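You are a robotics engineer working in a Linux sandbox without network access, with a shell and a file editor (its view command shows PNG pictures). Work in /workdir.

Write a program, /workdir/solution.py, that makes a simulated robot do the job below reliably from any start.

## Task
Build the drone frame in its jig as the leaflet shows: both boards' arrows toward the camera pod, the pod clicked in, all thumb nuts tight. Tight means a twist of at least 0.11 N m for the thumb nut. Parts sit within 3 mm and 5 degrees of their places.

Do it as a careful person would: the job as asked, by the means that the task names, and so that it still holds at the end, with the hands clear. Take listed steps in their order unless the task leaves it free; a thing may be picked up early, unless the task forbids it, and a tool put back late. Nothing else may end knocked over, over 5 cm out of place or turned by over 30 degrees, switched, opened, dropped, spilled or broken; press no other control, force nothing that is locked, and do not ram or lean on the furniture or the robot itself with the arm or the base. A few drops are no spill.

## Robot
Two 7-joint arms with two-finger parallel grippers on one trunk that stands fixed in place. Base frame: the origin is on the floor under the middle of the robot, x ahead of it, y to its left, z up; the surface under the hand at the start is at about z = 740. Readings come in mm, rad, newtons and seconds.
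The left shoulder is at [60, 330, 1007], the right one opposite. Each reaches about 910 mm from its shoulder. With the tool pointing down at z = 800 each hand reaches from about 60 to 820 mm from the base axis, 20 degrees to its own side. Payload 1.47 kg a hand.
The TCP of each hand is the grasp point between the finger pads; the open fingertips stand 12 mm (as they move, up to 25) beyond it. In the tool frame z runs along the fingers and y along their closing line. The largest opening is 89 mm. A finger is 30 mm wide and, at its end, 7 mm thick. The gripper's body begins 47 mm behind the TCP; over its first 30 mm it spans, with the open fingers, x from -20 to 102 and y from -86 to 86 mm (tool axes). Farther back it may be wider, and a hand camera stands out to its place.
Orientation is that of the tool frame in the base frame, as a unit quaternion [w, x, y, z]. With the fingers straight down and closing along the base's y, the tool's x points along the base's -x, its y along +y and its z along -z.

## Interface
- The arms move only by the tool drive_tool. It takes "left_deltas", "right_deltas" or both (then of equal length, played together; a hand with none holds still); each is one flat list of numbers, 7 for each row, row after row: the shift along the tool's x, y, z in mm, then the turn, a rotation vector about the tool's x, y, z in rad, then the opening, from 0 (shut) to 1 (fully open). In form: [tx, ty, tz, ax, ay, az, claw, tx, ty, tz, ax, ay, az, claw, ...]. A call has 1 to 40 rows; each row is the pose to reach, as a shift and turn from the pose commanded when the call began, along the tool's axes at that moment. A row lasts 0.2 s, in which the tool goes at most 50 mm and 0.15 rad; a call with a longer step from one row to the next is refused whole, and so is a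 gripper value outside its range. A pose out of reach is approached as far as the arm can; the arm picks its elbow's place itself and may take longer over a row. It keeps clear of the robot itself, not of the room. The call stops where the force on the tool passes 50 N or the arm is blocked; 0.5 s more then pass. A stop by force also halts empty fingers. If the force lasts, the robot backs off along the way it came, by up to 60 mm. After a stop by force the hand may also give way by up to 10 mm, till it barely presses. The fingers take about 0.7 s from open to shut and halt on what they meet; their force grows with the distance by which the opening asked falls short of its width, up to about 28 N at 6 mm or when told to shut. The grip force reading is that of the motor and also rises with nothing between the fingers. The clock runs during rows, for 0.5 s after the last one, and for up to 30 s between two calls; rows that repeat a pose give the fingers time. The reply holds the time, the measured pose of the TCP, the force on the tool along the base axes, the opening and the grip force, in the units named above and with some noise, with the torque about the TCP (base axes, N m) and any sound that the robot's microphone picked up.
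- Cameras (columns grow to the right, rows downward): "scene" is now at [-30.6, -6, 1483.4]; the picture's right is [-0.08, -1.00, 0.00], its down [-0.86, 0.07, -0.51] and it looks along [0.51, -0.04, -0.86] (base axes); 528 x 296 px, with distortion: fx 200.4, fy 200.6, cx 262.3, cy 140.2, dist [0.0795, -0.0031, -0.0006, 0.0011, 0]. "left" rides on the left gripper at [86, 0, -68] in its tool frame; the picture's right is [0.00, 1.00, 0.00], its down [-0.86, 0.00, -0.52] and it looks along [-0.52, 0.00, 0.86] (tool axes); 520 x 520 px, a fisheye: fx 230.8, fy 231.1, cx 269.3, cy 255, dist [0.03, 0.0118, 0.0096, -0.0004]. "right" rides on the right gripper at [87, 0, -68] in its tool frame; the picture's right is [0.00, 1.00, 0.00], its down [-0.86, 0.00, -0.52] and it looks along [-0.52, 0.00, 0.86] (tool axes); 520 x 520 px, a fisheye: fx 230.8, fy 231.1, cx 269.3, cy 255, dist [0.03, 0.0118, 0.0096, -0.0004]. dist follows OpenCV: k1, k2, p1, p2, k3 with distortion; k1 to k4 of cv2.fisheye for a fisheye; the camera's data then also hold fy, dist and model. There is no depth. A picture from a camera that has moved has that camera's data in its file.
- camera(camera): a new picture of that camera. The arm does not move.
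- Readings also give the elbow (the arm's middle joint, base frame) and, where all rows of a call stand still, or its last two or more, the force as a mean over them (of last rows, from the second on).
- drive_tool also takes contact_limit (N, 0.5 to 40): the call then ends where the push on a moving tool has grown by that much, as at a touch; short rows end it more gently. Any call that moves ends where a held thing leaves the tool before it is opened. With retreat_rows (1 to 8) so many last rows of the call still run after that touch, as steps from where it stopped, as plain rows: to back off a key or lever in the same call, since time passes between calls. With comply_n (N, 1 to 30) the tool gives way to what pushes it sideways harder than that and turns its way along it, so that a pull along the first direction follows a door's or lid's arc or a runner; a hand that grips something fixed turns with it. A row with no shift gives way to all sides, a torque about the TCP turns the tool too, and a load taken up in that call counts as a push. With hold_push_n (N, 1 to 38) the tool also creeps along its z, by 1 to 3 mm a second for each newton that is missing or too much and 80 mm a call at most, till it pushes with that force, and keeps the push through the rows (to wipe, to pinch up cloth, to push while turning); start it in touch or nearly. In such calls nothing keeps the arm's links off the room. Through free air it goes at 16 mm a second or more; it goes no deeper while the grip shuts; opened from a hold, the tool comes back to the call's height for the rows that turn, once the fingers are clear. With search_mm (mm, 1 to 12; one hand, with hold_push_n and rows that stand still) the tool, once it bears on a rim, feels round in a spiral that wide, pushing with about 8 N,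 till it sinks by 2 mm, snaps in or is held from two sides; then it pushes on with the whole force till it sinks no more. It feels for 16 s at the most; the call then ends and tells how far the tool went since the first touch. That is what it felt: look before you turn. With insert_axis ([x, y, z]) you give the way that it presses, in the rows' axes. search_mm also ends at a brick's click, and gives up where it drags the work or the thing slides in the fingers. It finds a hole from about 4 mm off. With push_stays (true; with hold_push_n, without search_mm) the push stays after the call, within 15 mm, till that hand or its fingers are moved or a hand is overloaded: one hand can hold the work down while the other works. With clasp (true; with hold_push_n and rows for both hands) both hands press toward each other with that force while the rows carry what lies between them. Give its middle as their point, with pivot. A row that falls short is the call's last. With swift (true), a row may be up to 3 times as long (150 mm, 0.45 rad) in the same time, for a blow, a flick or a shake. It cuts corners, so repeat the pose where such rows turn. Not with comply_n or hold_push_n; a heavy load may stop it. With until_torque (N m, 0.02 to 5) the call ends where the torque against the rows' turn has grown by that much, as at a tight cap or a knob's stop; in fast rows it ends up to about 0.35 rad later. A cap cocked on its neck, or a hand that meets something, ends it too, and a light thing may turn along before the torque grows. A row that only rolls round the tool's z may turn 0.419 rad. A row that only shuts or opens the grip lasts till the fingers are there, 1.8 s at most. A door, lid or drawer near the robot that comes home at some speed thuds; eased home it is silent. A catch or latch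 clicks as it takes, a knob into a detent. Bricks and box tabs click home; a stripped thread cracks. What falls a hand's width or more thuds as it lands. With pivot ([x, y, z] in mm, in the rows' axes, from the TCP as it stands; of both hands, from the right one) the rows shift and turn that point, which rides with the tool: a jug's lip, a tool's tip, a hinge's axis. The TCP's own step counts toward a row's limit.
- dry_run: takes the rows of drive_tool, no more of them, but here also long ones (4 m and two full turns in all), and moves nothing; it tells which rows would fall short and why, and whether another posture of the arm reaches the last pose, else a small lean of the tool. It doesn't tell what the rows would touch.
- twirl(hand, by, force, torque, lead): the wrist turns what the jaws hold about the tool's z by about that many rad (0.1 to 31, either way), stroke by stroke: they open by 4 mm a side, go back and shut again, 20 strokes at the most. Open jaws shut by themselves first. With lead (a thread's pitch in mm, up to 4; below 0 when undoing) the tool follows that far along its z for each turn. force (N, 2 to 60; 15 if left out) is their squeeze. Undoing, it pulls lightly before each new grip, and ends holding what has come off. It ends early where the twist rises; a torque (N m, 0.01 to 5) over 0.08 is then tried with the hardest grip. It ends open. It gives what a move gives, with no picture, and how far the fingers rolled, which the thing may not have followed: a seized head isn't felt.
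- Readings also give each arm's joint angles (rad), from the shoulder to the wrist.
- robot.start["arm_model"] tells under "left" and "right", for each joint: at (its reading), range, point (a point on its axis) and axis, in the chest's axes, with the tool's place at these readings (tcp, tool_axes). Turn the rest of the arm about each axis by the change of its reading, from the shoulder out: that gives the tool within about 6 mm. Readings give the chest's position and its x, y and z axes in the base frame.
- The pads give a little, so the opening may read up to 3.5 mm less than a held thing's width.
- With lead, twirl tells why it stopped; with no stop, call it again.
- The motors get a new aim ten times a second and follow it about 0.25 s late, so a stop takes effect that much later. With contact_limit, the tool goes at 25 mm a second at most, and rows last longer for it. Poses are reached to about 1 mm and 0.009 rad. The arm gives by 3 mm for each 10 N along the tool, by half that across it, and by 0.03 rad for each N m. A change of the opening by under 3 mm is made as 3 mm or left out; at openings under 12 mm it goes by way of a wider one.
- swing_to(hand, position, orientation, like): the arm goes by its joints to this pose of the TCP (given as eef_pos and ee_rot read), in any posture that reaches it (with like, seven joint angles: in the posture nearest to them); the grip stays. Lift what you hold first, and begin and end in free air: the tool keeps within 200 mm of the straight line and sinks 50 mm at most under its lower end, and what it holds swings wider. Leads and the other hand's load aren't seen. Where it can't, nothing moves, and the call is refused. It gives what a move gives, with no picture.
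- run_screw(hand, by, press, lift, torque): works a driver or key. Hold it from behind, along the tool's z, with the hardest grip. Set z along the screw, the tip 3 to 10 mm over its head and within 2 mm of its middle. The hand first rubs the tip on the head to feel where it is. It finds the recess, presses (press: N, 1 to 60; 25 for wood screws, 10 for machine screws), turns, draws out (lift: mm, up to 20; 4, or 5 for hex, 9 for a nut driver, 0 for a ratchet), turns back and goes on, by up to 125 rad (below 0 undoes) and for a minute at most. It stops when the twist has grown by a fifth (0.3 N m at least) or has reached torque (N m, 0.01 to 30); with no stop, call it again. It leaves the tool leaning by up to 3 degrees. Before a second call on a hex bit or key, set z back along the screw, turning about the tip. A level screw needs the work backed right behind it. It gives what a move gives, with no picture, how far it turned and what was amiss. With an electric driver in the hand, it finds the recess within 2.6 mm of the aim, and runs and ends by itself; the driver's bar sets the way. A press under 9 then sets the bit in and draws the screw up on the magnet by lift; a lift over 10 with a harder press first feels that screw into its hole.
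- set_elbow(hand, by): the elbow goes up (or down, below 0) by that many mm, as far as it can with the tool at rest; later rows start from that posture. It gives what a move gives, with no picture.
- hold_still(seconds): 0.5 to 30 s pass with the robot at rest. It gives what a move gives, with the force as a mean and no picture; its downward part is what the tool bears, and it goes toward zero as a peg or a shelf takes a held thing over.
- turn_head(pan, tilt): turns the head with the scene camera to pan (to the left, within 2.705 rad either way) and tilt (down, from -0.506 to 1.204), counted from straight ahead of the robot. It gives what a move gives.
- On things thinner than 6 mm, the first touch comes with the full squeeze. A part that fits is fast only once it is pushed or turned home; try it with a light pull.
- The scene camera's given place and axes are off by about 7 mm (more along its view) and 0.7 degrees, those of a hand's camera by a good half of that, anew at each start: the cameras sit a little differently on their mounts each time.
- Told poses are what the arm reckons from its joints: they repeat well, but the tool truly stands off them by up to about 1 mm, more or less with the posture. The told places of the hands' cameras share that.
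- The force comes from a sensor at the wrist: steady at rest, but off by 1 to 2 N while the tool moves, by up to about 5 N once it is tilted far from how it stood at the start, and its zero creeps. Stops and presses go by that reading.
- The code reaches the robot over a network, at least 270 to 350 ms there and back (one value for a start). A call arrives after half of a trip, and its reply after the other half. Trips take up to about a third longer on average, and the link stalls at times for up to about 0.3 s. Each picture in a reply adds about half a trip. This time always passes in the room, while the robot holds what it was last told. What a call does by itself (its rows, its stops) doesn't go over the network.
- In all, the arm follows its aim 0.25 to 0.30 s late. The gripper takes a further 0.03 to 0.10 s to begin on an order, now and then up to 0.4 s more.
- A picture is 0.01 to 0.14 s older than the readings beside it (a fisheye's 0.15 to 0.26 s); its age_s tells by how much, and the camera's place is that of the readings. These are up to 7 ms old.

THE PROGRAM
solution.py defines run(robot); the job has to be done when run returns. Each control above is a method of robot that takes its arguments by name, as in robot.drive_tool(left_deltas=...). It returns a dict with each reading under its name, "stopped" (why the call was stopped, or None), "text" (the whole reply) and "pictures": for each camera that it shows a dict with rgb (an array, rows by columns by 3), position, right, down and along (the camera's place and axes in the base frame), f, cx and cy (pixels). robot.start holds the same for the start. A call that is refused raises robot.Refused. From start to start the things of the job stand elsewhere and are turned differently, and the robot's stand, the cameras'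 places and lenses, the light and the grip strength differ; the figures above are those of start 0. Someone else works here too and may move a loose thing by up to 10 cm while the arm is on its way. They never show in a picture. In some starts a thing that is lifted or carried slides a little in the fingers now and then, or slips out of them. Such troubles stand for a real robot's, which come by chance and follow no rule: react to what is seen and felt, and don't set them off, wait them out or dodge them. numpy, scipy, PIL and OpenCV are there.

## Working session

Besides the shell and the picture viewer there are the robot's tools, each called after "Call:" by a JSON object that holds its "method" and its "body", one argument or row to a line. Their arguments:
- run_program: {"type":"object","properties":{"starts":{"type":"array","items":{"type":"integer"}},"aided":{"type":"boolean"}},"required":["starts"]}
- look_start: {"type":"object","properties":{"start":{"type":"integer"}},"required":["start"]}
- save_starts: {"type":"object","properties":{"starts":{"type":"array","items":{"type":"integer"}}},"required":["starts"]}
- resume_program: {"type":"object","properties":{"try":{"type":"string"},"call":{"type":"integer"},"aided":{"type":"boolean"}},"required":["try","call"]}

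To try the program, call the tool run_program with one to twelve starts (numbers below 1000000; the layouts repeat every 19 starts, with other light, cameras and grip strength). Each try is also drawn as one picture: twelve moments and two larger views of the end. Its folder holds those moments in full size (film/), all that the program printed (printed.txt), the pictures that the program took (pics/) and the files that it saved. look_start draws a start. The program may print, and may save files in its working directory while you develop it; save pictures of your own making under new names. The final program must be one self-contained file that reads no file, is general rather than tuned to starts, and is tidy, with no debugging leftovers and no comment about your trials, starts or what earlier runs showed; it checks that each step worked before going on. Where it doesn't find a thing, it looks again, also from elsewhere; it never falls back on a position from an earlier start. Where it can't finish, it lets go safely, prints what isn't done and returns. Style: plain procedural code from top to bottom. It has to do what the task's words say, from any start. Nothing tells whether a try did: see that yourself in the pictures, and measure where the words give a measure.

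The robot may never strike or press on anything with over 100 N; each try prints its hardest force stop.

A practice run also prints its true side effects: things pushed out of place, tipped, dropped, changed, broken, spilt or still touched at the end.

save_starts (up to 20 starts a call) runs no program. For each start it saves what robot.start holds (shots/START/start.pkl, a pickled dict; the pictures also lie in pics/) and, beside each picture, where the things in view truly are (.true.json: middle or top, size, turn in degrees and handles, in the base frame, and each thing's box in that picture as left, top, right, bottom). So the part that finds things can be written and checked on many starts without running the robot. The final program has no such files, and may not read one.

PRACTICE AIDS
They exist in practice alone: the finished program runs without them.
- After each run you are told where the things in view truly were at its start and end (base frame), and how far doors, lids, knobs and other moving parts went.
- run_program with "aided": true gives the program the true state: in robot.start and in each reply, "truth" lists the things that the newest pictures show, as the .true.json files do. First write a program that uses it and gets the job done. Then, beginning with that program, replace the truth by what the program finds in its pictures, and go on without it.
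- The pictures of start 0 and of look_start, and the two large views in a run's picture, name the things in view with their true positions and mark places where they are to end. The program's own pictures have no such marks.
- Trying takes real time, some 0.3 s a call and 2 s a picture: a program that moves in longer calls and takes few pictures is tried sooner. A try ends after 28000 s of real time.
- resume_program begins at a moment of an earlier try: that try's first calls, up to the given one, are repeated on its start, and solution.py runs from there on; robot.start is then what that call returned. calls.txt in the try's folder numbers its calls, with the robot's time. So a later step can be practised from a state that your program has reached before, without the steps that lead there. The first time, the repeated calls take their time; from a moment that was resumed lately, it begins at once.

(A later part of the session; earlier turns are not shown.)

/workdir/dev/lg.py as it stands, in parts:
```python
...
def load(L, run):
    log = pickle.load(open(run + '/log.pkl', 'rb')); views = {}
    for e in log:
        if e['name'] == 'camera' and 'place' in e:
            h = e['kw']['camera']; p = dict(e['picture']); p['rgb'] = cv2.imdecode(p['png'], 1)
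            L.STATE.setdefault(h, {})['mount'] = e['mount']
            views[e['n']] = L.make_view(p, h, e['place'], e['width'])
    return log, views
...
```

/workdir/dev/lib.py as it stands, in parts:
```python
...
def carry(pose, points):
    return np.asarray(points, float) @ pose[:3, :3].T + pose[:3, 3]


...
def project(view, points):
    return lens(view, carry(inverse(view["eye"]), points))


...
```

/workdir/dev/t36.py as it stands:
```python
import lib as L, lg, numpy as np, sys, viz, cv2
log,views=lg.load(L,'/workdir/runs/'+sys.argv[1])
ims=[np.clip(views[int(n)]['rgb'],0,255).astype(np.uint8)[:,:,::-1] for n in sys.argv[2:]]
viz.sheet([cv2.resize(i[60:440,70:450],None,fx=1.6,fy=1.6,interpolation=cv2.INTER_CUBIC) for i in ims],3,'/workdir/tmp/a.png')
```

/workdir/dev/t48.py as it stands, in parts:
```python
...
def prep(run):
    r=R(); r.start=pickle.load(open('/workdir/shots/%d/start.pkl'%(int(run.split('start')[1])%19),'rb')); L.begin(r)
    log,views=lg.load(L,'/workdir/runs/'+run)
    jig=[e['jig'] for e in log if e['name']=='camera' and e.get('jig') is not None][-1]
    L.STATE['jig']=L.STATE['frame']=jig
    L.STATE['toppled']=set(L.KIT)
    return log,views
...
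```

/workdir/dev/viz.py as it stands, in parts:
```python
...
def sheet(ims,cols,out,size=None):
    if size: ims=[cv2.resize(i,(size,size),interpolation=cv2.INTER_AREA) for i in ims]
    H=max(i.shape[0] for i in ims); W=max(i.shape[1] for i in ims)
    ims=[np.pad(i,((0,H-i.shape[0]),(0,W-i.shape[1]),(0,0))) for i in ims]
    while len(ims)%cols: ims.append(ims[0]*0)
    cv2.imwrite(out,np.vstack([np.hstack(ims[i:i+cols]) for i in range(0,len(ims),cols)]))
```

```bash
cd /workdir/dev; cat s8_work.py s9_run.py
```

```text
# ---------------------------------------------------------------- taking a part and putting it on

HOVER = 36.0                    # how far over a grasp the hand looks at the part once more


def viewpoint(hand, tool, attempt):
    """A pose at the travelling height that shows what lies under the tool's pose, another for each attempt."""
    shifts = [(-60, 0, 0), (-30, 50, 0), (-30, -50, 0), (0, 45, 0), (0, -45, 0), (50, 0, 0), (0, 0, 0)]
    poses = [raised(tool @ frame(shift)) for shift in shifts[attempt % 3:] + shifts]
    return next((pose for pose in poses if within_reach(hand, pose)), raised(tool))


def rise(hand, opening=None):
    """Lifts the hand to the travelling height, slowly at first. True if nothing stopped it."""
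    start = STATE[hand]["aim"]
    clear = shifted(start, (0, 0, 16))
    return drive(hand, line(start, clear, 8) + line(clear, raised(clear), 25), opening)


def touch_down(hand, goal, force, step=5.0):
    """Lowers the hand to goal or onto what is in the way. Returns how far short it ends."""
    go(hand, goal, step=step, rest=1, contact_limit=force)
    return tool_pose(hand)[2, 3] - goal[2, 3]


def holds(plan):
    return abs(width_of(plan["hand"]) - plan["grip"]["widths"][0]) < 3.0


def loose_near(kind, part, distance):
    return [pose for pose in STATE["loose"][kind] if apart(middle_of(kind, pose), middle_of(kind, part)) < distance]


def forget(kind, part):
    STATE["loose"][kind] = [pose for pose in STATE["loose"][kind] if not any(pose is gone for gone in loose_near(kind, part, 9))]


def approach(plan, part, seat, attempt):
    """Looks at a part from above. Returns a new plan by what is there now, with the view and the part, or None."""
    kind = plan["kind"]
    for _ in range(2):
        hand, middle = plan["hand"], middle_of(kind, part)
        use(hand)
        fly(hand, viewpoint(hand, plan["tool"], attempt), OPEN)
        view = look(hand)
        for other in KIT:
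            if other == kind or KIT[other]["tall"]:
                update(other, [view])
        near = loose_near(kind, part, 15)
        if not any(pose is part for pose in near): note('changed', kind, pp(part), '->', [pp(p) for p in near or STATE["loose"][kind]])  # dev
        if not near:
            return None
        part = min(near, key=lambda pose: apart(middle_of(kind, pose), middle))
        plan = plan_for(kind, part, seat, [view])
        if plan is None or plan["hand"] == hand:
            break
    return plan and dict(plan, view=view, loose=part)


def take(plan):
    """Grasps the part as planned and lifts it. True if the hand holds it."""
    kind, hand, grip, part = plan["kind"], plan["hand"], plan["grip"], plan["loose"]
    width, opening, _ = grip["widths"]
    use(hand)
    note('take', kind, hand, pp(plan['part']), 'x', grip['x'], 'yaw', round(grip['yaw'] / DEG), 'lean', round(grip['lean'] / DEG), 'cost', plan['cost'], 'rest' * (plan['seat'] is None))  # dev
    if not fly(hand, shifted(plan["tool"], (0, 0, HOVER)), opening):
        STATE["failed"].append(plan["tool"])
        note('  no hover')  # dev
        return False
    views = [plan["view"], look(hand)]
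    pose = levelled(kind, refine(kind, plan["part"], views)[0], views)
    share, count = agreement(views[1:], SHAPES[kind], pose)
    note('  seen', pp(pose), share, count, agreement(views[:1], SHAPES[kind], pose)[0])  # dev
    keep(what='seen', kind=kind, pose=pose, plan={k: v for k, v in plan.items() if k != 'view'})  # dev
    doubtful = share < KIT[kind]["sure"] - 0.1 or apart(middle_of(kind, pose), middle_of(kind, part)) > 10
    if kind in STATE["toppled"]:
        update(kind, views)
    if doubtful or any(on_side(other) != on_side(pose) for other in loose_near(kind, pose, 9)):
        return False
    tool = grasp_pose(pose, grip)
    go(hand, shifted(tool, (0, 0, HOVER - 6)), step=10)
    feel = 2.5 * (tip_height(tool, pose, grip) > grip["tips"][0] + 0.2 and grip["tips"][1] < 4)
    growth = max(0.0, tip_depth(width) - tip_depth(opening))
    touch_down(hand, shifted(tool, (0, 0, -feel - growth * (feel > 0))), 5)
    if feel or STATE["reading"]["stopped"] or force_on(hand)[2] > 2.5:
        tool = shifted(tool, (0, 0, tool_pose(hand)[2, 3] - tool[2, 3] + growth + 0.2))
        note('  touched, tips', tip_height(tool, pose, grip), force_on(hand), 'feel', feel)  # dev
        if tip_height(tool, pose, grip) > grip["tips"][1] + feel / 2:
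            STATE["failed"].append(tool)
            return False
        go(hand, tool)
    go(hand, tool, width - 8 if width > 22 else 0.0)
    note('  shut', width_of(hand), force_on(hand), 'tips', tip_height(tool_pose(hand), pose, grip))  # dev
    if not holds(plan) or width_of(hand) > width + 1.2 + 0.3 * len(STATE["failed"]):
        STATE["failed"].append(tool)
        go(hand, tool, opening)
        return False
    centred = tool @ frame((inverse(tool) @ tool_pose(hand))[:3, 3] * [1, 0, 1])
    plan["held"] = plan["taken"] = inverse(centred) @ pose @ grip["settle"]
    forget(kind, part)
    forget(kind, pose)
    STATE.update(held=plan, failed=[])
    return rise(hand, 0.0) and holds(plan)


def find_held(plan, view):
    """Finds how the part lies in the fingers, where it may have slid or swung. True if the picture shows it."""
    kind, tips = plan["kind"], view["tool"] @ frame((0, 0, 20))
    spread = np.array([0.7, 0.4, 2.5, 0.04 if kind == "motor arm" else 0.005, 0.015, 0.01 * (KIT[kind]["turns"] < 24)])

    def tried(x, z, swing, doubt, reaches):
        guess = tips @ twist([x, 0, z, 0, swing * DEG, 0]) @ inverse(tips) @ view["tool"] @ plan["taken"]
        pose = fit([view], SHAPES[kind], guess, doubt, reaches, tips)
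        share, count = agreement([view], SHAPES[kind], pose)
        moved = np.abs(untwist(inverse(tips) @ pose @ inverse(plan["taken"]) @ frame((0, 0, 20))))
        return pose, share * min(1.0, count / 20) - moved @ [0.008, 0, 0.003, 0, 0.12, 0]

    pose, share = tried(0, 0, 0, spread, (4, 2.5, 1.5))
    if share < 0.72:
        slips = [tried(x, z, swing, spread * [5, 1, 1.5, 1, 6, 1], (6, 4, 2.5, 1.5))
                 for x in (0, -7, 7) for z in (0, 5, 10) for swing in (0, -6, 6, -13, 13, -22, 22, -33, 33)]
        slips = [slip for slip in slips if pixels_apart(view, carry(pose, CLOUDS[kind]), carry(slip[0], CLOUDS[kind])) > 3]
        pose, share = max([(pose, share + 0.08)] + slips, key=lambda result: result[1])
    note('  in hand', untwist(inverse(tips) @ pose @ inverse(plan['taken']) @ frame((0, 0, 20))) * [1, 1, 1, 57.3, 57.3, 57.3], share, 'g', STATE['reading'][plan['hand'] + '_grip_force'])  # dev
    if share > 0.5:
        plan["held"] = inverse(view["tool"]) @ pose
    return share > 0.5


def find_frame(views):
    """Finds the frame, which has some play in the jig, by its bottom plate and bolts or else by its top plate."""
    plate, seat, reaches = "bottom plate", frame(), (3, 2, 1.5)
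    if not missing("top plate"):
        plate, seat, reaches = "top plate", KIT["top plate"]["seats"][0], (6, 4, 2.5, 1.5)
    STATE["finder"], plan = views[0]["hand"], STATE["held"]
    STATE["frame"] = shifted(STATE["frame"], (0, 0, STATE[STATE["finder"]]["level"] - STATE["frame"][2, 3]))
    parts = [(kind, STATE["frame"] @ pose) for kind, pose in STATE["mounted"] if kind != plate]
    views = [covered(view, parts + ([(plan["kind"], view["tool"] @ plan["held"])] if plan else [])) for view in views]
    STATE["frame"] = fit(views, SHAPES[plate], STATE["frame"] @ seat, (1.2, 1.2, 0, 0, 0, 0.012), reaches) @ inverse(seat)
    note('  frame', untwist(inverse(STATE['jig']) @ STATE['frame'])[[0, 1, 5]] * [1, 1, 57.3], agreement(views, SHAPES[plate], STATE['frame'] @ seat))  # dev


def goal_of(plan):
    return release_pose(plan, STATE["frame"] @ plan["target"])


def above_entry(plan):
    """The tool's pose with the held part just clear of what it is to be lowered onto."""
    gap = 14.0 if plan["seat"] is None else KIT[plan["kind"]]["entry"] - plan["seat"][2, 3]
    return shifted(STATE["frame"] @ plan["target"] @ inverse(plan["held"]), (0, 0, gap + 6))


def feasible(plan):
    return pose_cost(plan["hand"], goal_of(plan), plan["grip"]["widths"], obstacles()) < 40


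def redirect(plan, seat):
    """Plans anew for the part as it lies in the fingers: to the seat if one is given and it can be done, else to rest."""
    points, kind = obstacles(), plan["kind"]
    best = None if seat is None else cheapest([dict(plan, cost=0.0)], STATE["frame"] @ seat, seat, points)
    for held in (plan["held"], plan["taken"]):
        if best is None or best["cost"] > 40:
            rests = [cheapest([dict(plan, cost=0.0, held=held)], place, None, points) for place in resting_places(kind, None)]
            best = min(filter(None, rests), key=lambda rest: rest["cost"], default=None)
    plan.update(best or dict(seat=None, held=plan["taken"], target=inverse(STATE["frame"]) @ plan["part"] @ plan["grip"]["settle"]))
    note('  redirected', 'rest' * (plan['seat'] is None), pp(goal_of(plan)))  # dev


def press_down(hand, force, rows=4, **options):
    drive(hand, [STATE[hand]["aim"]] * rows, hold_push_n=force, insert_axis=(-STATE[hand]["aim"][2, :3]).tolist(), **options)


def line_up(plan):
    """Carries the held part to just above its target, checking how it lies in the fingers. True if it is there."""
    hand = plan["hand"]
    if plan["grip"]["lying"]:
        return fly(hand, above_entry(plan)) and holds(plan)
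    for over in (raised(goal_of(plan)), None, None):
        if not fly(hand, above_entry(plan) if over is None else over) or not holds(plan):
            return False
        view = look(hand)
        seen = holds(plan) and find_held(plan, view)
        if over is not None:
            find_frame([view])
        if plan["seat"] is None:
            return holds(plan) and (feasible(plan) or not seen) and fly(hand, above_entry(plan))
        if not seen or not feasible(plan):
            return False
        if np.linalg.norm(untwist(inverse(STATE[hand]["aim"]) @ above_entry(plan)) * [1, 1, 1, 50, 50, 50]) < 3:
            break
    keep(what='put', plan={k: v for k, v in plan.items() if k != 'view'}, frame=STATE['frame'], jig=STATE['jig'])  # dev
    return go(hand, above_entry(plan), step=3)


def click_in(plan):
    """Pushes the pod into its clips. True once it has clicked."""
    hand, goal, STATE["heard"] = plan["hand"], goal_of(plan), ""
    if touch_down(hand, shifted(goal, (0, 0, -3)), 12, 3) > 5.5 and "snap" not in STATE["heard"]:
        press_down(hand, 12, search_mm=3)
        note('  pod search', tool_pose(hand)[:3, 3] - goal[:3, 3], force_on(hand), STATE['heard'], STATE['reading']['stopped'])  # dev
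    for force in (18, 26, 34):
        if "snap" not in STATE["heard"]:
            press_down(hand, force, 10)
        note('  pod', force, tool_pose(hand)[:3, 3] - goal[:3, 3], force_on(hand), STATE['heard'])  # dev
    return "snap" in STATE["heard"]


def lower(plan):
    """Lowers the held part onto its target, feeling for the holes if it lands on the bolts' tips. True if it is down."""
    kind, hand, goal = plan["kind"], plan["hand"], goal_of(plan)
    if plan["seat"] is None:
        touch_down(hand, goal, 6, 4)
        return holds(plan)
    if kind == "camera pod":
        return click_in(plan)
    allowed = min(14.0, (above_entry(plan)[2, 3] - 8.5 - goal[2, 3]) / 2)
    short = touch_down(hand, goal, 10, 4)
    note('  down', tool_pose(hand)[:3, 3] - goal[:3, 3], force_on(hand), 'T' * bool(STATE['reading']['stopped']))  # dev
    if short > allowed and holds(plan):
        press_down(hand, 8, search_mm=3)
        short = tool_pose(hand)[2, 3] - goal[2, 3]
        note('  search', tool_pose(hand)[:3, 3] - goal[:3, 3], force_on(hand), STATE['reading']['stopped'])  # dev
    return holds(plan) and short < allowed


def deliver(plan):
    """Puts the held part on its seat, or else down at rest, and lets it go. False if it is lost on the way."""
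    hand = plan["hand"]
    for attempt in range(5):
        if line_up(plan) and lower(plan):
            go(hand, STATE[hand]["aim"], plan["grip"]["widths"][2])
            STATE["held"] = None
            rise(hand)
            return True
        if not holds(plan) or not rise(hand) and not holds(plan):
            return False
        redirect(plan, plan["seat"] if attempt < 2 else None)
    raise GiveUp("the %s could not be put down" % plan["kind"])


def press_home(plan):
    """Presses a board that hangs on its bolts down with the shut fingertips."""
    hand, seat = plan["hand"], STATE["frame"] @ plan["target"]
    tool = tool_at(seat[:3, 3] + [0, 0, 6 + tip_depth(0)], heading_of(goal_of(plan)))
    if fly(hand, raised(tool), 0.0) and fly(hand, shifted(tool, (0, 0, 30))):
        touch_down(hand, tool, 8, 4)
    rise(hand)


def seated(plan):
    """Checks that the part that was let go lies on its seat, with more looks if the first leaves a doubt."""
    kind, hand, views = plan["kind"], plan["hand"], []
    for attempt in range(3):
        if attempt:
            fly(hand, viewpoint(hand, goal_of(plan), attempt), OPEN)
        views.append(look(hand))
        find_frame(views[-1:])
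        target = STATE["frame"] @ plan["target"]
        fits = [fit(views, SHAPES[kind], shifted(target, (0, 0, z)), (0.7, 0.7, 3, 0.01, 0.01, 0.04 * (KIT[kind]["turns"] < 24)))
                for z in (0, 6, 12)]
        shares = [agreement(views, SHAPES[kind], pose)[0] - 0.01 * abs(pose[2, 3] - target[2, 3]) for pose in fits]
        height = fits[np.argmax(shares)][2, 3] - target[2, 3]
        note('  seated', untwist(inverse(target) @ fits[np.argmax(shares)]) * [1, 1, 1, 57.3, 57.3, 57.3], max(shares))  # dev
        if max(shares) > 0.45 and height < 3.5:
            return True
        if attempt == 1 and "controller" in kind and max(shares) > 0.45:
            press_home(plan)
            views = []
    return max(shares) > 0.25


def mount_one(kind, attempt):
    """One try to bring one part of a kind onto the frame, or at least to a place from where that can be done."""
    task = next_task(kind)
    if attempt > 1 or task is None:
        STATE["toppled"].add(kind)
    if task is None:
        for hand in HANDS:
            survey(hand, 1 + attempt)
        return
    hand = task[0]["hand"]
    if hand != STATE["finder"] and task[0]["seat"] is not None:
        use(hand)
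        fly(hand, raised(goal_of(task[0])), OPEN)
        find_frame([look(hand)])
    plan = approach(*task, attempt)
    if plan is None:
        return
    hand, taken = plan["hand"], take(plan)
    delivered = taken and deliver(plan)
    if delivered and plan["seat"] is None:
        STATE["loose"][kind].append(STATE["frame"] @ plan["target"])
        return
    if delivered:
        STATE["mounted"].append((kind, plan["seat"]))
        if seated(plan):
            return
        STATE["mounted"].pop()
    note('  UNSEATED' if delivered else '  LOST' if STATE['held'] else '  NOT TAKEN', pp(tool_pose(hand)), STATE['reading']['stopped'])  # dev
    lost, STATE["held"] = delivered or STATE["held"], None
    rise(hand)
    if lost:
        STATE["toppled"].add(kind)
        fly(hand, viewpoint(hand, STATE[hand]["aim"], 0), OPEN)
        update(kind, [look(hand)])


# ---------------------------------------------------------------- the thumb nuts

STROKE = 5.6                    # the turn of the wrist from near one stop to near the other
LEAD = 0.7 / (2 * np.pi)        # how far a nut sinks for each rad
THREAD = 35.0                   # the turn that takes a nut down to a hair above the top plate
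NUT_GAP = 24.0                  # the opening at which the jaws turn freely round a nut
CROSSWISE = (0, 2, 1, 3)


def torque_on(hand):
    return STATE["reading"][hand + "_ft_torque"][2]


def turning_pose(hand, nut, way):
    """The tool's pose round a nut, its fingertips clear of the top plate's pad, with the wrist wound back for a stroke that way."""
    return wound(hand, nut[:3, 3] + [0, 0, 6.5 + tip_depth(16)], np.pi + SIDE[hand] * way * STROKE / 2)


def reach_nut(number, way=1):
    """Puts the open jaws round a nut on its bolt. Returns the hand."""
    seat = shifted(KIT["thumb nut"]["seats"][number], (0, 0, -min(STATE["turned"][number], THREAD) * LEAD))
    hand = min(HANDS, key=lambda hand: apart(STATE[hand]["shoulder"], (STATE["frame"] @ seat)[:3, 3]) + 60 * STATE[hand]["parked"])
    use(hand)
    for attempt in range(4):
        tool = turning_pose(hand, STATE["frame"] @ seat, way)
        fly(hand, viewpoint(hand, tool, attempt) if attempt else raised(tool), NUT_GAP)
        view = look(hand)
        find_frame([view])
        nut = fit([view], SHAPES["thumb nut"], STATE["frame"] @ seat, (1.5, 1.5, 0, 0, 0, 0))
        note('nut', number, hand, nut[:3, 3] - (STATE['frame'] @ seat)[:3, 3], agreement([view], SHAPES['thumb nut'], nut))  # dev
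        if agreement([view], SHAPES["thumb nut"], nut)[0] > 0.5:
            tool = turning_pose(hand, nut, way)
            if fly(hand, shifted(tool, (0, 0, 14))) and touch_down(hand, tool, 6) < 2:
                return hand
            rise(hand)
    raise GiveUp("a thumb nut could not be reached on its bolt")


def grip_nut(hand, back):
    """Opens the jaws, winds the wrist back by so much and shuts them on the nut."""
    path = [STATE[hand]["aim"]] + (roll(STATE[hand]["aim"], -back) if back else [])
    drive(hand, path + path[-1:], [NUT_GAP] * len(path) + [0.0])
    if abs(width_of(hand) - 15) > 3:
        raise GiveUp("a thumb nut was lost from its bolt")


def leave_nut(hand):
    go(hand, STATE[hand]["aim"], NUT_GAP)
    rise(hand)


def turn_nut(number, angle, torque):
    """Turns a nut by angle, stroke by stroke, or until it bears on the plate with that torque. True if it does."""
    way, goal = np.sign(angle), STATE["turned"][number] + angle
    hand, done, resisted = reach_nut(number, way), 0.0, 0
    while way * (goal - STATE["turned"][number]) > 0.1 and resisted < 3:
        grip_nut(hand, way * done)
        stroke, start = way * min(STROKE, abs(goal - STATE["turned"][number])), turn_now(hand)
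        free = drive(hand, roll(STATE[hand]["aim"], stroke, sink=stroke * LEAD + (STATE["turned"][number] == 0)), until_torque=torque)
        done = abs(turn_now(hand) - start)
        STATE["turned"][number] += way * done
        resisted = 0 if free else 3 if way > 0 and STATE["turned"][number] > THREAD + 1 else resisted + 1
        if not free: note('  resisted', STATE['turned'][number], torque_on(hand), force_on(hand), STATE['reading']['stopped'])  # dev
    leave_nut(hand)
    return resisted > 0


def tighten_nut(number):
    """Turns a nut on in small steps until the wrist bears the twist of a tight one, with some to spare. True if it does."""
    hand, twists, done = reach_nut(number), [], 0.0
    zero = np.mean([call("hold_still", seconds=0.5)[hand + "_ft_torque"][2] for _ in range(5)])
    for _ in range(3):
        grip_nut(hand, done)
        for done in np.arange(0.12, STROKE, 0.12):
            drive(hand, roll(STATE[hand]["aim"], 0.12))
            twists.append(torque_on(hand) - zero)
            if 'nut_truth' in globals(): note('   ', twists[-1], width_of(hand), tool_pose(hand)[2, 3] - 24.9, force_on(hand), nut_truth(hand)[0])  # dev
            if len(twists) > 2 and np.mean(twists[-3:]) > max(0.135, 0.17 - 0.001 * len(twists)):
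                note('  tight', np.round(np.array(twists) * 100).astype(int), 'zero', zero, STATE['heard'])  # dev
                leave_nut(hand)
                return True
    note('  not tight', np.round(np.array(twists) * 100).astype(int), 'zero', zero)  # dev
    leave_nut(hand)
    return False


def inspect_arm(seat):
    """Looks at the arm on a seat from over its motor. Returns the hand, its grip on the motor, and how far that stands aside."""
    points = obstacles()
    ways = [(grip["cost"] + pose_cost(hand, grasp_pose(STATE["frame"] @ seat, grip), grip["widths"], points) + STATE[hand]["parked"], hand, grip)
            for hand in HANDS for grip in GRIPS["motor arm"] if grip["x"] > 100 and abs(np.sin(grip["yaw"])) < 0.01]
    cost, hand, grip = min(ways, key=lambda way: way[0])
    use(hand)
    if cost >= NEVER or not fly(hand, raised(grasp_pose(STATE["frame"] @ seat, grip)), OPEN):
        return hand, grip, 0.0
    view = look(hand)
    find_frame([view])
    pivot = STATE["frame"] @ seat @ frame(((OUTER - INNER) / 2, 0, 0))
    pose = fit([view], SHAPES["motor arm"], STATE["frame"] @ seat, (0.6, 0.5, 0, 0, 0, 0.05), (8, 6, 4, 2.5, 1.5), pivot)
    note('arm', round(yaw_of(seat) / DEG), hand, round(grip['yaw'] / DEG), round(grip['lean'] / DEG), cost, carry(inverse(pivot) @ pose, (113.43, 0, 0))[1], agreement([view], SHAPES['motor arm'], pose))  # dev
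    return hand, grip, abs(carry(inverse(pivot) @ pose, (113.43, 0, 0))[1]) if agreement([view], SHAPES["motor arm"], pose)[0] > 0.4 else 0.0


def straighten_arm(seat):
    """An arm has play on its bolts: if it stands askew, the jaws shut round its motor where that should be."""
    for _ in range(2):
        hand, grip, offset = inspect_arm(seat)
        if offset < 1.5:
            return
        tool, (width, opening, _) = grasp_pose(STATE["frame"] @ seat, grip), grip["widths"]
        if fly(hand, shifted(tool, (0, 0, 32)), opening) and touch_down(hand, tool, 5) < 3:
            go(hand, tool, width - 4, rest=1)
            note('  shut', width_of(hand), force_on(hand))  # dev
            go(hand, tool, opening)
        rise(hand)


def tighten_nuts():
    """Runs the nuts down, sets the arms straight while they are free, clamps them lightly, and tightens crosswise."""
    arms, STATE["turned"] = KIT["motor arm"]["seats"], [0.0] * 4
    for number in CROSSWISE:
        if turn_nut(number, THREAD, 0.1) and STATE["turned"][number] < THREAD / 2:
            raise GiveUp("a thumb nut binds before it is down on the plate")
    for attempt in range(3):
        for seat in arms:
            straighten_arm(seat)
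        for number in CROSSWISE:
            if not turn_nut(number, 2 * THREAD, 0.06):
                raise GiveUp("a thumb nut does not take hold on its bolt")
        if attempt == 2 or all(inspect_arm(seat)[2] < 3.5 + 0.5 * attempt for seat in arms):
            break
        for number in CROSSWISE:
            turn_nut(number, -3.0, 0.4)
    if not all([tighten_nut(number) for number in CROSSWISE]):
        raise GiveUp("not all thumb nuts could be made tight")


# ---------------------------------------------------------------- the job

def build():
    STATE["jig"] = find_jig()
    for hand in HANDS[::-1]:
        use(hand)
        views = study_jig(hand)
        STATE["frame"] = STATE["jig"]
        find_frame(views)
        survey(hand, 0)
    for kind in KIT:
        attempt = 0
        while missing(kind):
            before = missing(kind)
            mount_one(kind, attempt)
            attempt = attempt + 1 if missing(kind) == before else 0
            if attempt > 8:
                raise GiveUp("a %s could not be put on" % kind)
    keep(what='built', state={k: v for k, v in STATE.items() if k not in ('robot', 'reading', 'held')})  # dev
    tighten_nuts()


def withdraw():
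    """Sets down what a hand still holds where it was taken, and takes both hands clear."""
    plan, STATE["held"] = STATE["held"], None
    if plan and fly(plan["hand"], shifted(plan["tool"], (0, 0, HOVER))):
        touch_down(plan["hand"], plan["tool"], 6)
    for hand in HANDS:
        if not STATE[hand]["parked"]:
            go(hand, STATE[hand]["aim"], max(STATE[hand]["opening"], width_of(hand) + 8))
            rise(hand)
            park(hand)


def run(robot):
    begin(robot)
    try:
        build()
        print("Done: the frame is built and its nuts are tight.")
    except (GiveUp, robot.Refused) as reason:
        print("Not done:", reason)
        print("Not on the frame:", ", ".join("%d %s" % (missing(kind), kind) for kind in KIT if missing(kind)) or "nothing")
    keep(what='end', state={k: v for k, v in STATE.items() if k not in ('robot', 'reading', 'held')})  # dev
    withdraw()
```

```bash
cd /workdir/dev; OMP_NUM_THREADS=1 python3 t36.py 029_start3 123 130 133 136 142 145 && echo ok
```

```text
ok
```

View /workdir/tmp/a.png

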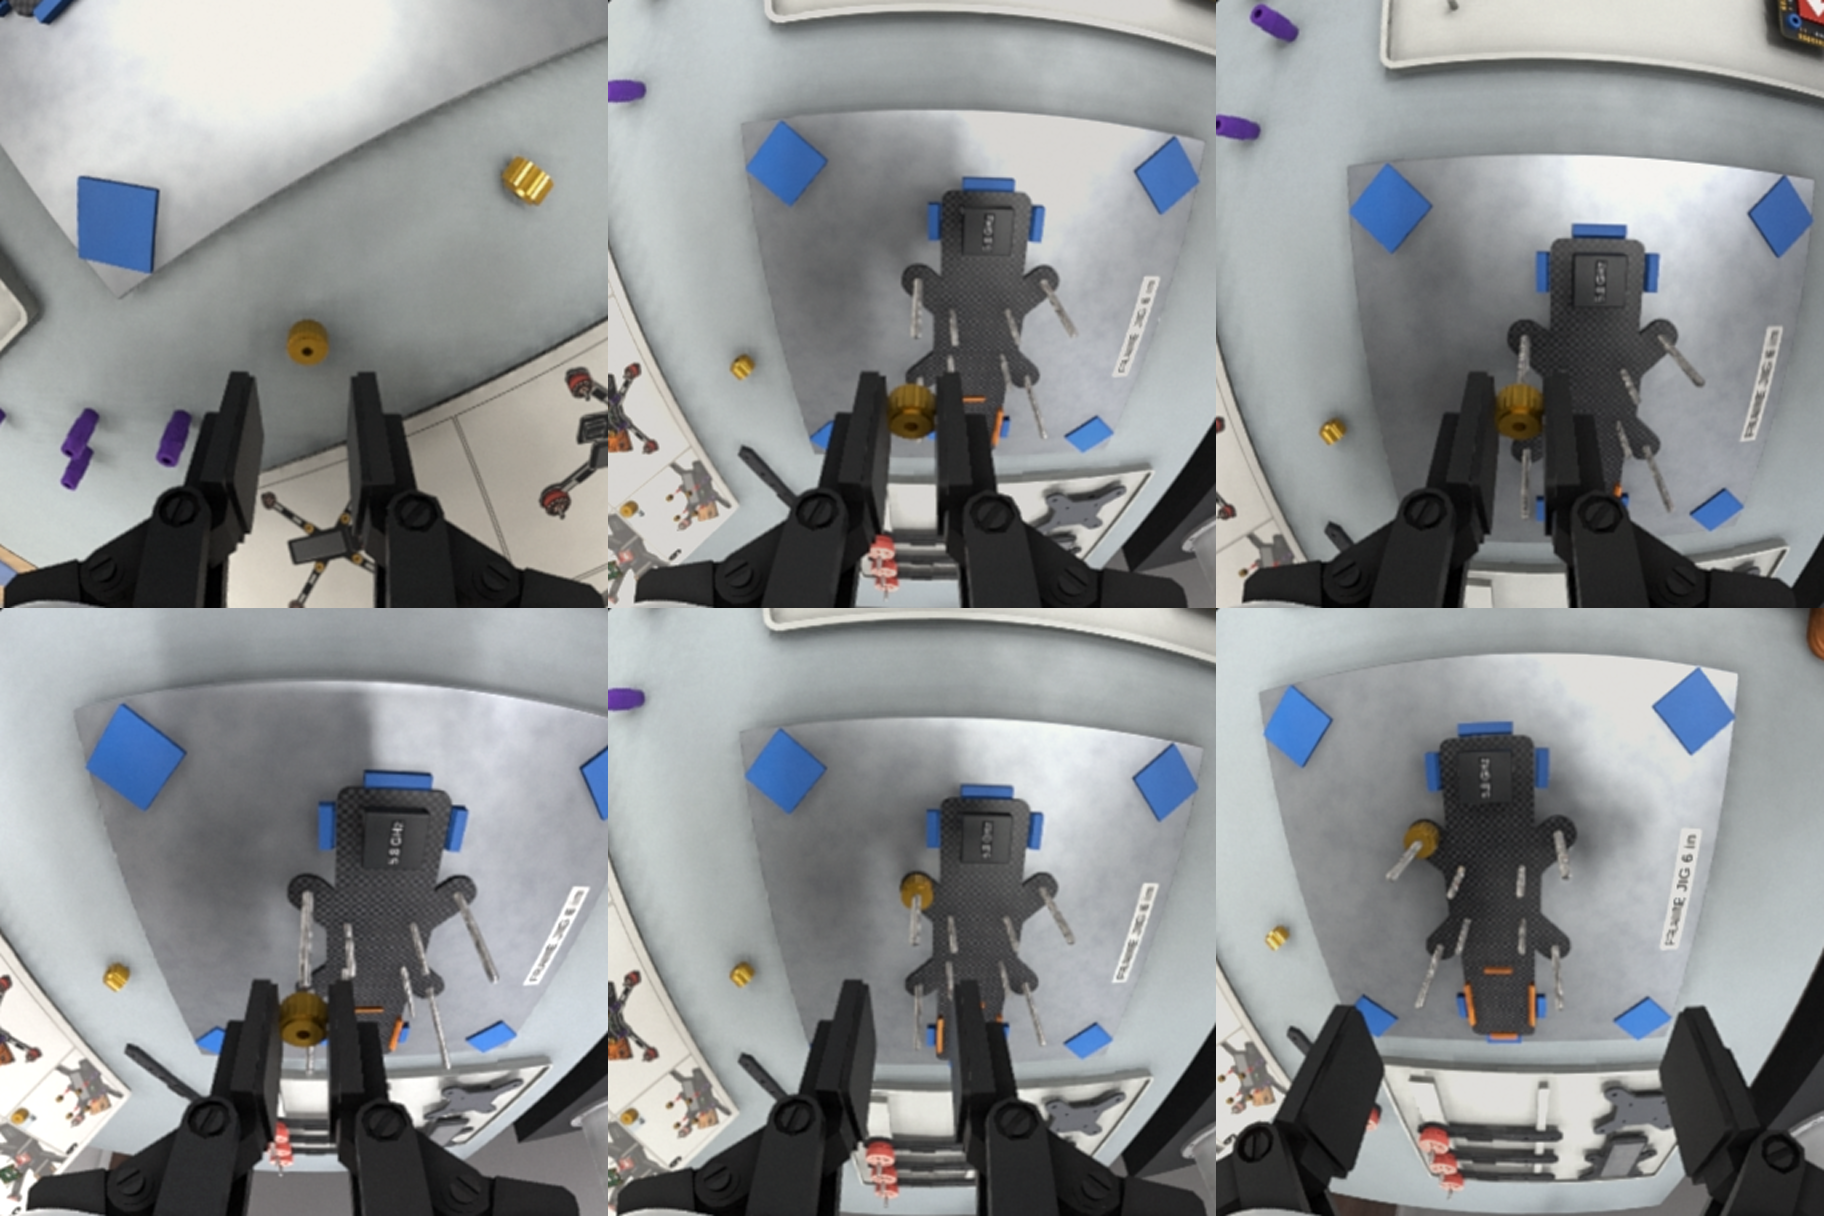

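```bash
cd /workdir/dev; cat lg.py viz.py | head -80; cat > t53.py <<'E'
import lib as L, lg, numpy as np, sys, viz, cv2
ims=[]
def crop(run, call, place, half=22, mag=9):
    log,views=lg.load(L,'/workdir/runs/'+run)
    v=views[call]
    p=L.project(v, np.array(place,float)) if place is not None else L.project(v, L.carry(v['tool'],(0,0,19)))
    x,y=np.round(p).astype(int)
    im=np.clip(v['rgb'],0,255).astype(np.uint8)[y-half:y+half,x-half:x+half,::-1]
    im=cv2.resize(im,None,fx=mag,fy=mag,interpolation=cv2.INTER_CUBIC)
    cv2.putText(im,'%s %d'%(run,call),(4,16),0,0.55,(0,0,255),2)
    ims.append(im)
crop('029_start3',123,(653,-115,745)); crop('029_start3',130,None); crop('029_start3',136,None); crop('029_start3',117,(653,-115,745)) if 0 else None
crop('029_start3',66,(476.2,-231.8,751)); crop('029_start0',130,(601.9,60.5,746)); crop('029_start0',137,None); crop('029_start0',140,None); crop('029_start1',124,None)
crop('029_start0',111,(601.4,-65.1,747.3)); crop('029_start1',95,(706,-151,747)); crop('029_start5',88,(486,-147,747)); crop('029_start5',130,(481,-134,747))
viz.sheet(ims,4,'/workdir/tmp/a.png')
E
OMP_NUM_THREADS=1 python3 t53.py
```

```text
import pickle, cv2, numpy as np
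np.set_printoptions(precision=2, suppress=True, linewidth=200)
def load(L, run):
    log = pickle.load(open(run + '/log.pkl', 'rb')); views = {}
    for e in log:
        if e['name'] == 'camera' and 'place' in e:
            h = e['kw']['camera']; p = dict(e['picture']); p['rgb'] = cv2.imdecode(p['png'], 1)
            L.STATE.setdefault(h, {})['mount'] = e['mount']
            views[e['n']] = L.make_view(p, h, e['place'], e['width'])
    return log, views
def pp(T):
    import lib as L
    return '(%.1f %.1f %.1f | %.1f t%.1f)' % (*T[:3, 3], np.degrees(L.yaw_of(T)), np.degrees(L.tilt_of(T)))
import cv2, numpy as np
def draw(L, view, items, crop=None, sc=3, reach=2.0):
    im=np.clip(view['rgb'],0,255).astype(np.uint8)[:,:,::-1]
    allp=[]
    im=cv2.resize(im,None,fx=sc,fy=sc,interpolation=cv2.INTER_CUBIC)
    for kind,pose in items:
        sh=L.SHAPES[kind] if isinstance(kind,str) else kind
        e=L.find_edges(view,sh,pose,reach)
        if not len(e['point']): continue
        p=L.project(view,L.carry(pose,e['point'])); m=np.abs(L.misfit(view,e,pose)); allp.append(p)
        for q,f,mm in zip(p,e['found'],m):
            cv2.circle(im,tuple(np.round((q+0.5)*sc-0.5).astype(int)),1,(0,255,0) if f and mm<0.9 else (0,0,255),-1)
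    if crop and allp:
        p=np.vstack(allp); c=(p.min(0)+p.max(0))/2; c=np.clip(c,crop/2,520-crop/2)
        x,y=((c-crop/2)*sc).astype(int); im=im[y:y+int(crop*sc),x:x+int(crop*sc)]
    return im
def sheet(ims,cols,out,size=None):
    if size: ims=[cv2.resize(i,(size,size),interpolation=cv2.INTER_AREA) for i in ims]
    H=max(i.shape[0] for i in ims); W=max(i.shape[1] for i in ims)
    ims=[np.pad(i,((0,H-i.shape[0]),(0,W-i.shape[1]),(0,0))) for i in ims]
    while len(ims)%cols: ims.append(ims[0]*0)
    cv2.imwrite(out,np.vstack([np.hstack(ims[i:i+cols]) for i in range(0,len(ims),cols)]))
```

View /workdir/tmp/a.png

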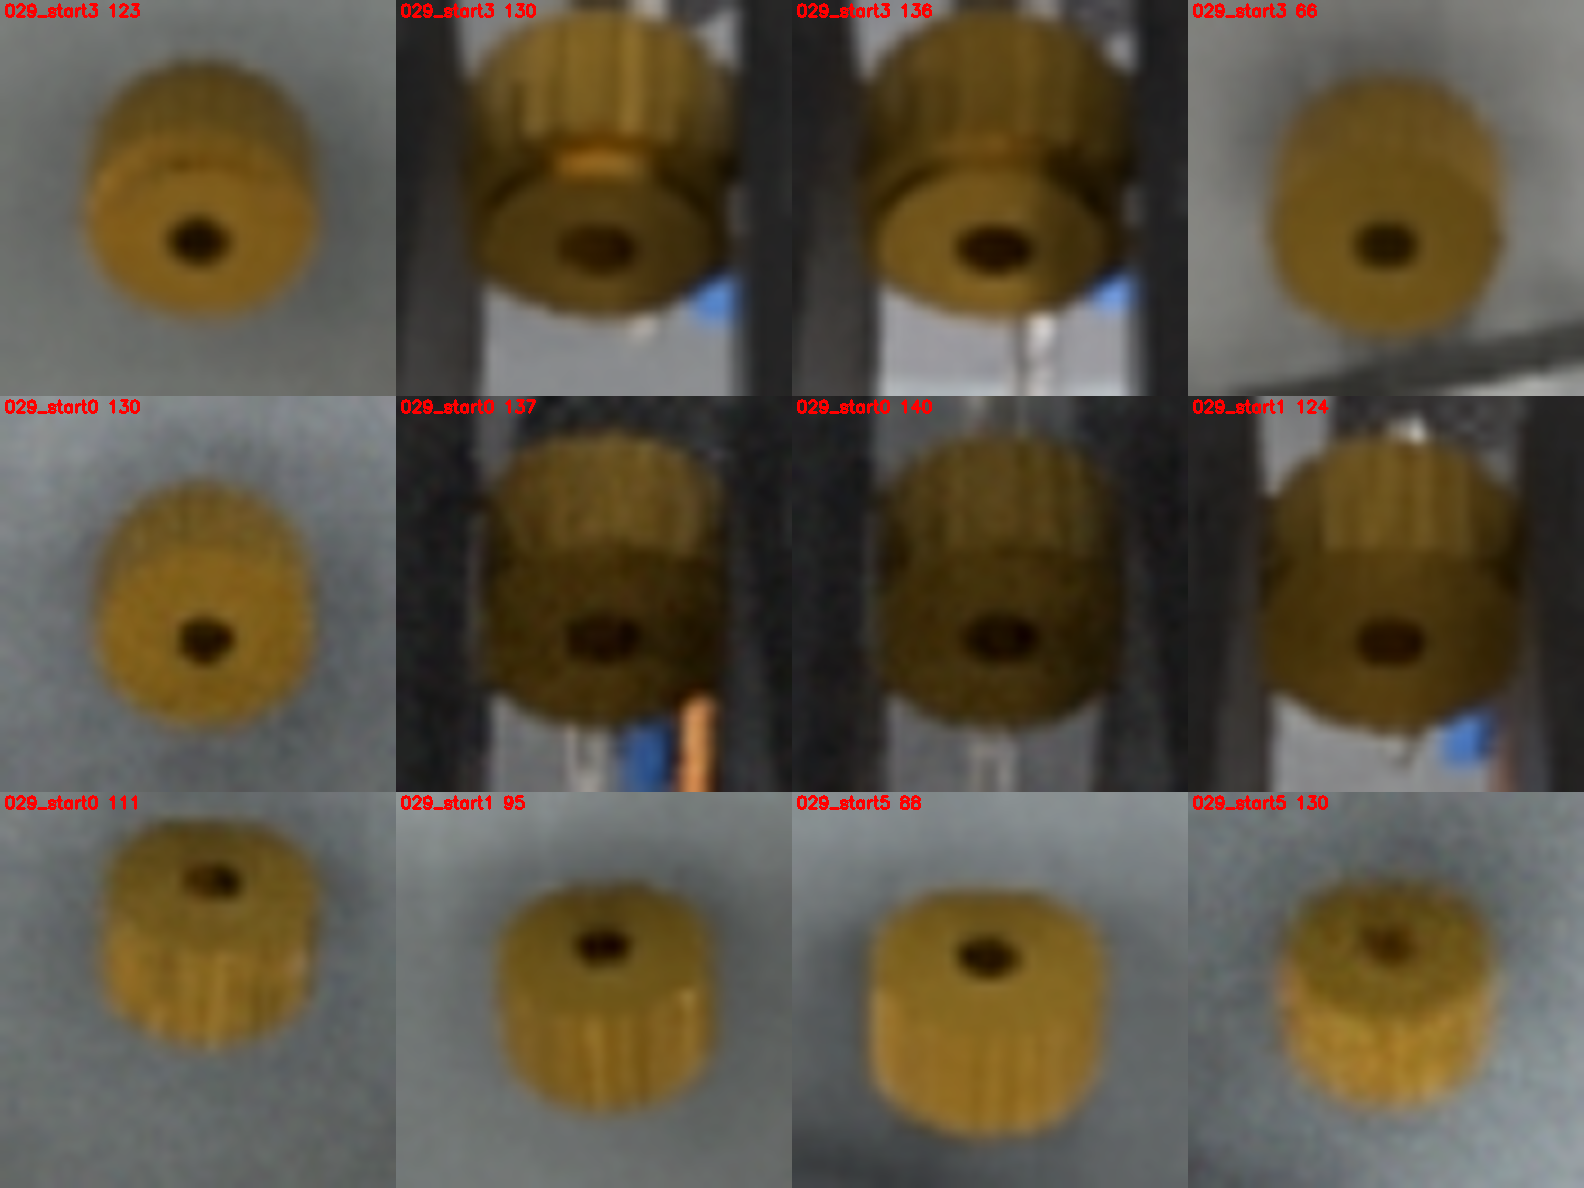

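```bash
cd /workdir/dev; ls ../runs | tr '\n' ' '; cat log.py; grep -h "LOST\|UNSEATED" ../runs/0{1,2}*/notes.txt | cut -c1-150 | head -20
```

```text
002_start1 003_start0 004_start0 005_start0 006_start0 007_start0 008_start0 009_start0 010_start0 011_start0 012_start0 013_start0 014_start10 014_start15 014_start5 014_start8 015_start20 015_start21 015_start23 015_start25 015_start26 015_start28 015_start30 015_start31 015_start32 015_start35 015_start36 015_start37 016_start0 016_start14 016_start3 017_start38 017_start39 017_start43 017_start48 018_start38 018_start40 019_start38 019_start39 019_start43 019_start48 020_start41 020_start42 020_start44 020_start49 021_start45 021_start46 021_start47 021_start50 022_start51 022_start52 022_start53 022_start54 023_start52 024_start52 025_start52 026_start0 026_start1 026_start3 026_start5 027_start0 027_start1 027_start3 027_start5 028_start52 029_start0 029_start1 029_start3 029_start5 

import pickle as _pickle, time as _time
np.set_printoptions(precision=2, suppress=True, linewidth=200)
_LOG = []
_NOTES = open('notes.txt', 'w')
class _Logged:
    def __init__(self, robot):
        self._r = robot; self.start = robot.start; self.Refused = robot.Refused; self.n = 0
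    def __getattr__(self, name):
        def f(**kw):
            import sys
            fr = sys._getframe(1); stack = []
            while fr is not None and len(stack) < 9:
                stack.append(fr.f_code.co_name); fr = fr.f_back
            t0 = _time.time()
            try:
                r = getattr(self._r, name)(**kw)
            except self._r.Refused as e:
                _LOG.append(dict(name=name, kw=kw, refused=str(e), stack=stack)); raise
            self.n += 1
            e = dict(name=name, kw=kw, stack=stack, n=self.n, real=_time.time() - t0, wall=_time.time(), reply={k: v for k, v in r.items() if k != 'pictures'})
            if name == 'camera':
                h = kw['camera']; p = dict(r['pictures'][h])
                p['png'] = cv2.imencode('.png', np.ascontiguousarray(p.pop('rgb')), [cv2.IMWRITE_PNG_COMPRESSION, 1])[1]
                e['picture'] = p
                if h in STATE:
                    e['place'] = tool_pose(h)[:3, 3]; e['width'] = width_of(h); e['mount'] = STATE[h]['mount'].copy()
                    e['jig'] = STATE.get('jig')
            _LOG.append(e)
            return r
        return f
def note(*a):
    r = STATE.get('robot')
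    def f(x):
        if isinstance(x, tuple): return '(' + ' '.join(str(f(y)) for y in x) + ')'
        return np.round(x, 2) if isinstance(x, (float, np.floating, np.ndarray)) else x
    print('[%s %.0fs]' % (getattr(r, 'n', '?'), STATE['reading'].get('t', 0)), *[f(x) for x in a], file=_NOTES, flush=True)
def keep(**kw):
    _LOG.append(dict(name='keep', n=STATE['robot'].n, **kw))
def pp(T):
    return '(%.1f %.1f %.1f | %.1f t%.1f)' % (*T[:3, 3], np.degrees(yaw_of(T)), np.degrees(tilt_of(T)))
_run = run
def run(robot):
    t = _time.time()
    try:
        _run(_Logged(robot))
    finally:
        _pickle.dump(_LOG, open('log.pkl', 'wb'))
        print('real %.0f s, began %s' % (_time.time() - t, _time.strftime('%H:%M:%S', _time.gmtime(t))))
[179 318s]   LOST (409.1 1.6 864.7 | 86.2 t0.2) stopped in row 15 (left hand): the held thing left the tool; the commanded pose is now the measured on
[355 597s]   LOST (730.6 -77.9 865.5 | -127.0 t11.2) stopped in row 4 (right hand): the held thing left the tool; the commanded pose is now the measur
[70 141s]   LOST (716.7 19.6 866.3 | 6.3 t8.6) stopped in row 5 (left hand): the held thing left the tool; the commanded pose is now the measured one
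[138 284s]   LOST (395.9 -48.9 798.5 | 164.9 t4.2) stopped in row 4 (left hand): the held thing left the tool; the commanded pose is now the measured 
[187 328s]   LOST (475.3 -103.4 864.2 | -90.3 t0.5) stopped in row 4 (right hand): the held thing left the tool; the commanded pose is now the measure
[148 275s]   UNSEATED (563.1 -52.4 864.8 | -90.1 t0.3) None
```

```bash
cd /workdir/dev; grep -l "LOST" ../runs/0{1,2}*/notes.txt; for r in $(grep -l "LOST" ../runs/0{1,2}*/notes.txt); do echo == $r; grep -B8 -A4 "LOST" $r | grep -v survey | cut -c1-170; done | head -90
```

```text
../runs/019_start38/notes.txt
../runs/022_start51/notes.txt
../runs/022_start53/notes.txt
../runs/022_start54/notes.txt
== ../runs/019_start38/notes.txt
[160 284s]   in hand [-0.31  0.19 -0.01 -0.07  0.06  0.62] 0.89 g 27.2
[160 284s]   frame [ 1.58 -0.2  -0.29] (0.72 127)
[161 286s]   redirected rest (257.5 0.2 762.2 | -179.4 t0.1)
[164 290s]   in hand [-0.35  0.19 -0.02 -0.06 -0.02  0.6 ] 0.89 g 27.2
[164 290s]   frame [ 1.58 -0.2  -0.29] (0.0 0)
[171 301s] take middle plate left (258.1 0.3 739.9 | 0.0 t0.0) x 0 yaw 0 lean 0 cost 4.32 
[174 306s]   seen (258.2 0.3 739.2 | -0.2 t0.0) 0.87 284 0.81
[177 312s]   shut 56.0 [0.6 0.5 0.1] tips 1.27
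[179 318s]   LOST (409.1 1.6 864.7 | 86.2 t0.2) stopped in row 15 (left hand): the held thing left the tool; the commanded pose is now the measured one
[186 327s] take middle plate left (352.8 -2.9 753.8 | 172.6 t7.5) x 0 yaw 0 lean 0 cost 7.43 
[189 332s]   seen (353.0 -2.7 754.9 | 172.7 t7.6) 0.83 284 0.88
[192 338s]   shut 56.0 [-0.1  0.5  0.1] tips -2.22
[196 344s]   in hand [-0.48  0.3   0.09 -0.03  0.05  0.36] 0.86 g 27.2
== ../runs/022_start51/notes.txt
[335 562s]   frame [ 1.89 -0.44  0.47] (0.64 107)
[338 566s]   in hand [-0.05 -0.05  0.56 -0.   -0.17  0.  ] 0.9 g 27.7
[340 571s]   down [-0.11  0.27  0.05] [ 0.2  0.3 -0.2] 
[344 575s]   frame [ 1.95 -0.31  0.7 ] (0.57 89)
[344 575s]   seated [ 0.12  0.23  1.16 -0.06  0.02  0.  ] 0.64
[347 584s] take spacer right (785.3 -138.3 740.0 | 30.0 t0.0) x 0 yaw 0 lean 11 cost 5.81 
[350 588s]   seen (785.4 -138.1 739.3 | 30.0 t0.0) 0.98 60 0.78
[353 593s]   shut 11.2 [ 0.  -0.1  0.1] tips 19.83
[355 597s]   LOST (730.6 -77.9 865.5 | -127.0 t11.2) stopped in row 4 (right hand): the held thing left the tool; the commanded pose is now the measured one
[364 611s] take spacer right (760.8 -105.5 741.4 | -165.0 t0.0) x 0 yaw 0 lean -11 cost 2.58 
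[367 616s]   seen (761.9 -105.5 739.8 | -165.0 t0.0) 0.9 49 0.93
[370 621s]   shut 11.2 [ 0.4 -0.2 -0.2] tips 19.27
[374 628s]   in hand [-0.07  0.08  0.   -0.02 -0.07  0.  ] 0.91 g 27.9
== ../runs/022_start53/notes.txt
[47 88s] calibrate left [-5.53 -0.12  1.56] [ 7.63  2.02 -6.06] (580.2 -99.9 752.4 | 90.1 t0.0) 0.95 567
[47 88s]   frame [-0.05 -0.04  0.04] (0.81 3165)
[63 128s] changed motor arm (649.6 8.1 751.6 | 7.6 t13.6) -> ['(648.8 12.5 755.1 | 6.5 t6.5)']
[63 128s] take motor arm left (648.8 12.5 755.1 | 6.5 t6.5) x 72 yaw 180 lean -16 cost 4.71 
[66 133s]   seen (649.0 12.4 756.0 | 6.6 t7.5) 0.7 245 0.75
[69 138s]   shut 14.0 [ 0.2 -0.6  0.2] tips -0.48
[70 141s]   LOST (716.7 19.6 866.3 | 6.3 t8.6) stopped in row 5 (left hand): the held thing left the tool; the commanded pose is now the measured one
[77 156s] take motor arm left (749.8 259.5 753.2 | 170.2 t0.0) x 113.43 yaw 30 lean 0 cost 8.8 rest
[80 162s]   seen (750.1 259.0 753.1 | 170.0 t0.0) 0.7 245 0.88
[83 168s]   shut 28.4 [-0.1 -0.1 -0.2] tips 8.85
[87 175s]   in hand [ 0.01  0.45  0.53 -1.56 -0.61 -0.14] 0.79 g 27.0
--
[120 240s]   seated [ 0.87 -0.05  3.75  0.12  0.28 -0.17] 0.7
[123 244s]   frame [-0.06 -1.59  0.17] (0.92 591)
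[123 244s]   seated [-0.39  0.1   0.85  0.28  0.33 -0.73] 0.68
[127 260s] take motor arm left (548.6 214.0 752.8 | 0.2 t0.0) x 113.43 yaw 240 lean 0 cost 8.81 rest
[130 266s]   seen (548.6 214.0 753.3 | 0.2 t0.0) 0.75 216 0.94
[133 272s]   shut 28.4 [0.2 0.  0. ] tips 9.47
[137 280s]   in hand [-1.33  0.25  2.69 -1.49 -4.21  0.19] 0.81 g 27.3
[137 280s]   frame [ 0.01 -2.82  0.12] (0.95 277)
[138 284s]   LOST (395.9 -48.9 798.5 | 164.9 t4.2) stopped in row 4 (left hand): the held thing left the tool; the commanded pose is now the measured one
[145 296s] take motor arm left (394.0 -145.3 739.6 | 64.3 t0.0) x 72 yaw 0 lean 0 cost 1.42 
[148 301s]   seen (393.7 -145.3 740.2 | 64.1 t0.0) 0.74 230 0.88
[151 307s]   shut 13.5 [-0.2 -0.3 -0.2] tips 0.19
[155 312s]   in hand [-0.13  0.16  0.73  0.36  0.17  0.18] 0.73 g 27.6
== ../runs/022_start54/notes.txt
[166 290s]   in hand [-0.25  0.07  0.63 -0.11  0.14  0.49] 0.91 g 27.1
[168 296s]   down [ 0.3  -0.47  0.26] [ 0.3  0.  -0.2] 
[172 300s]   frame [ 0.93 -0.44 -0.03] (0.65 422)
[172 300s]   seated [ 1.04  0.29 -0.03  0.13  0.2  -0.06] 0.76
[176 310s]   frame [ 1.6 -0.5 -0.1] (0.78 367)
[179 314s] take speed controller right (418.1 -209.8 752.7 | 90.0 t0.0) x 0 yaw 0 lean 0 cost 8.09 
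[182 319s]   seen (418.2 -210.0 753.2 | 90.0 t0.0) 0.92 203 1.0
[185 325s]   shut 41.1 [ 0.1 -0.5 -0.1] tips -5.21
[187 328s]   LOST (475.3 -103.4 864.2 | -90.3 t0.5) stopped in row 4 (right hand): the held thing left the tool; the commanded pose is now the measured one
[194 338s] changed speed controller (445.4 -213.4 741.3 | 170.5 t0.0) -> ['(444.8 -210.0 753.3 | 70.0 t5.8)']
[194 338s] take speed controller right (444.8 -210.0 753.3 | 70.0 t5.8) x 0 yaw 180 lean -21 cost 32.08 rest
[197 344s]   seen (442.7 -208.5 751.0 | 71.7 t18.6) 0.94 204 0.96
[199 348s]   touched, tips 3.5 [ 0.1 -0.6  3.3] feel 2.5
```

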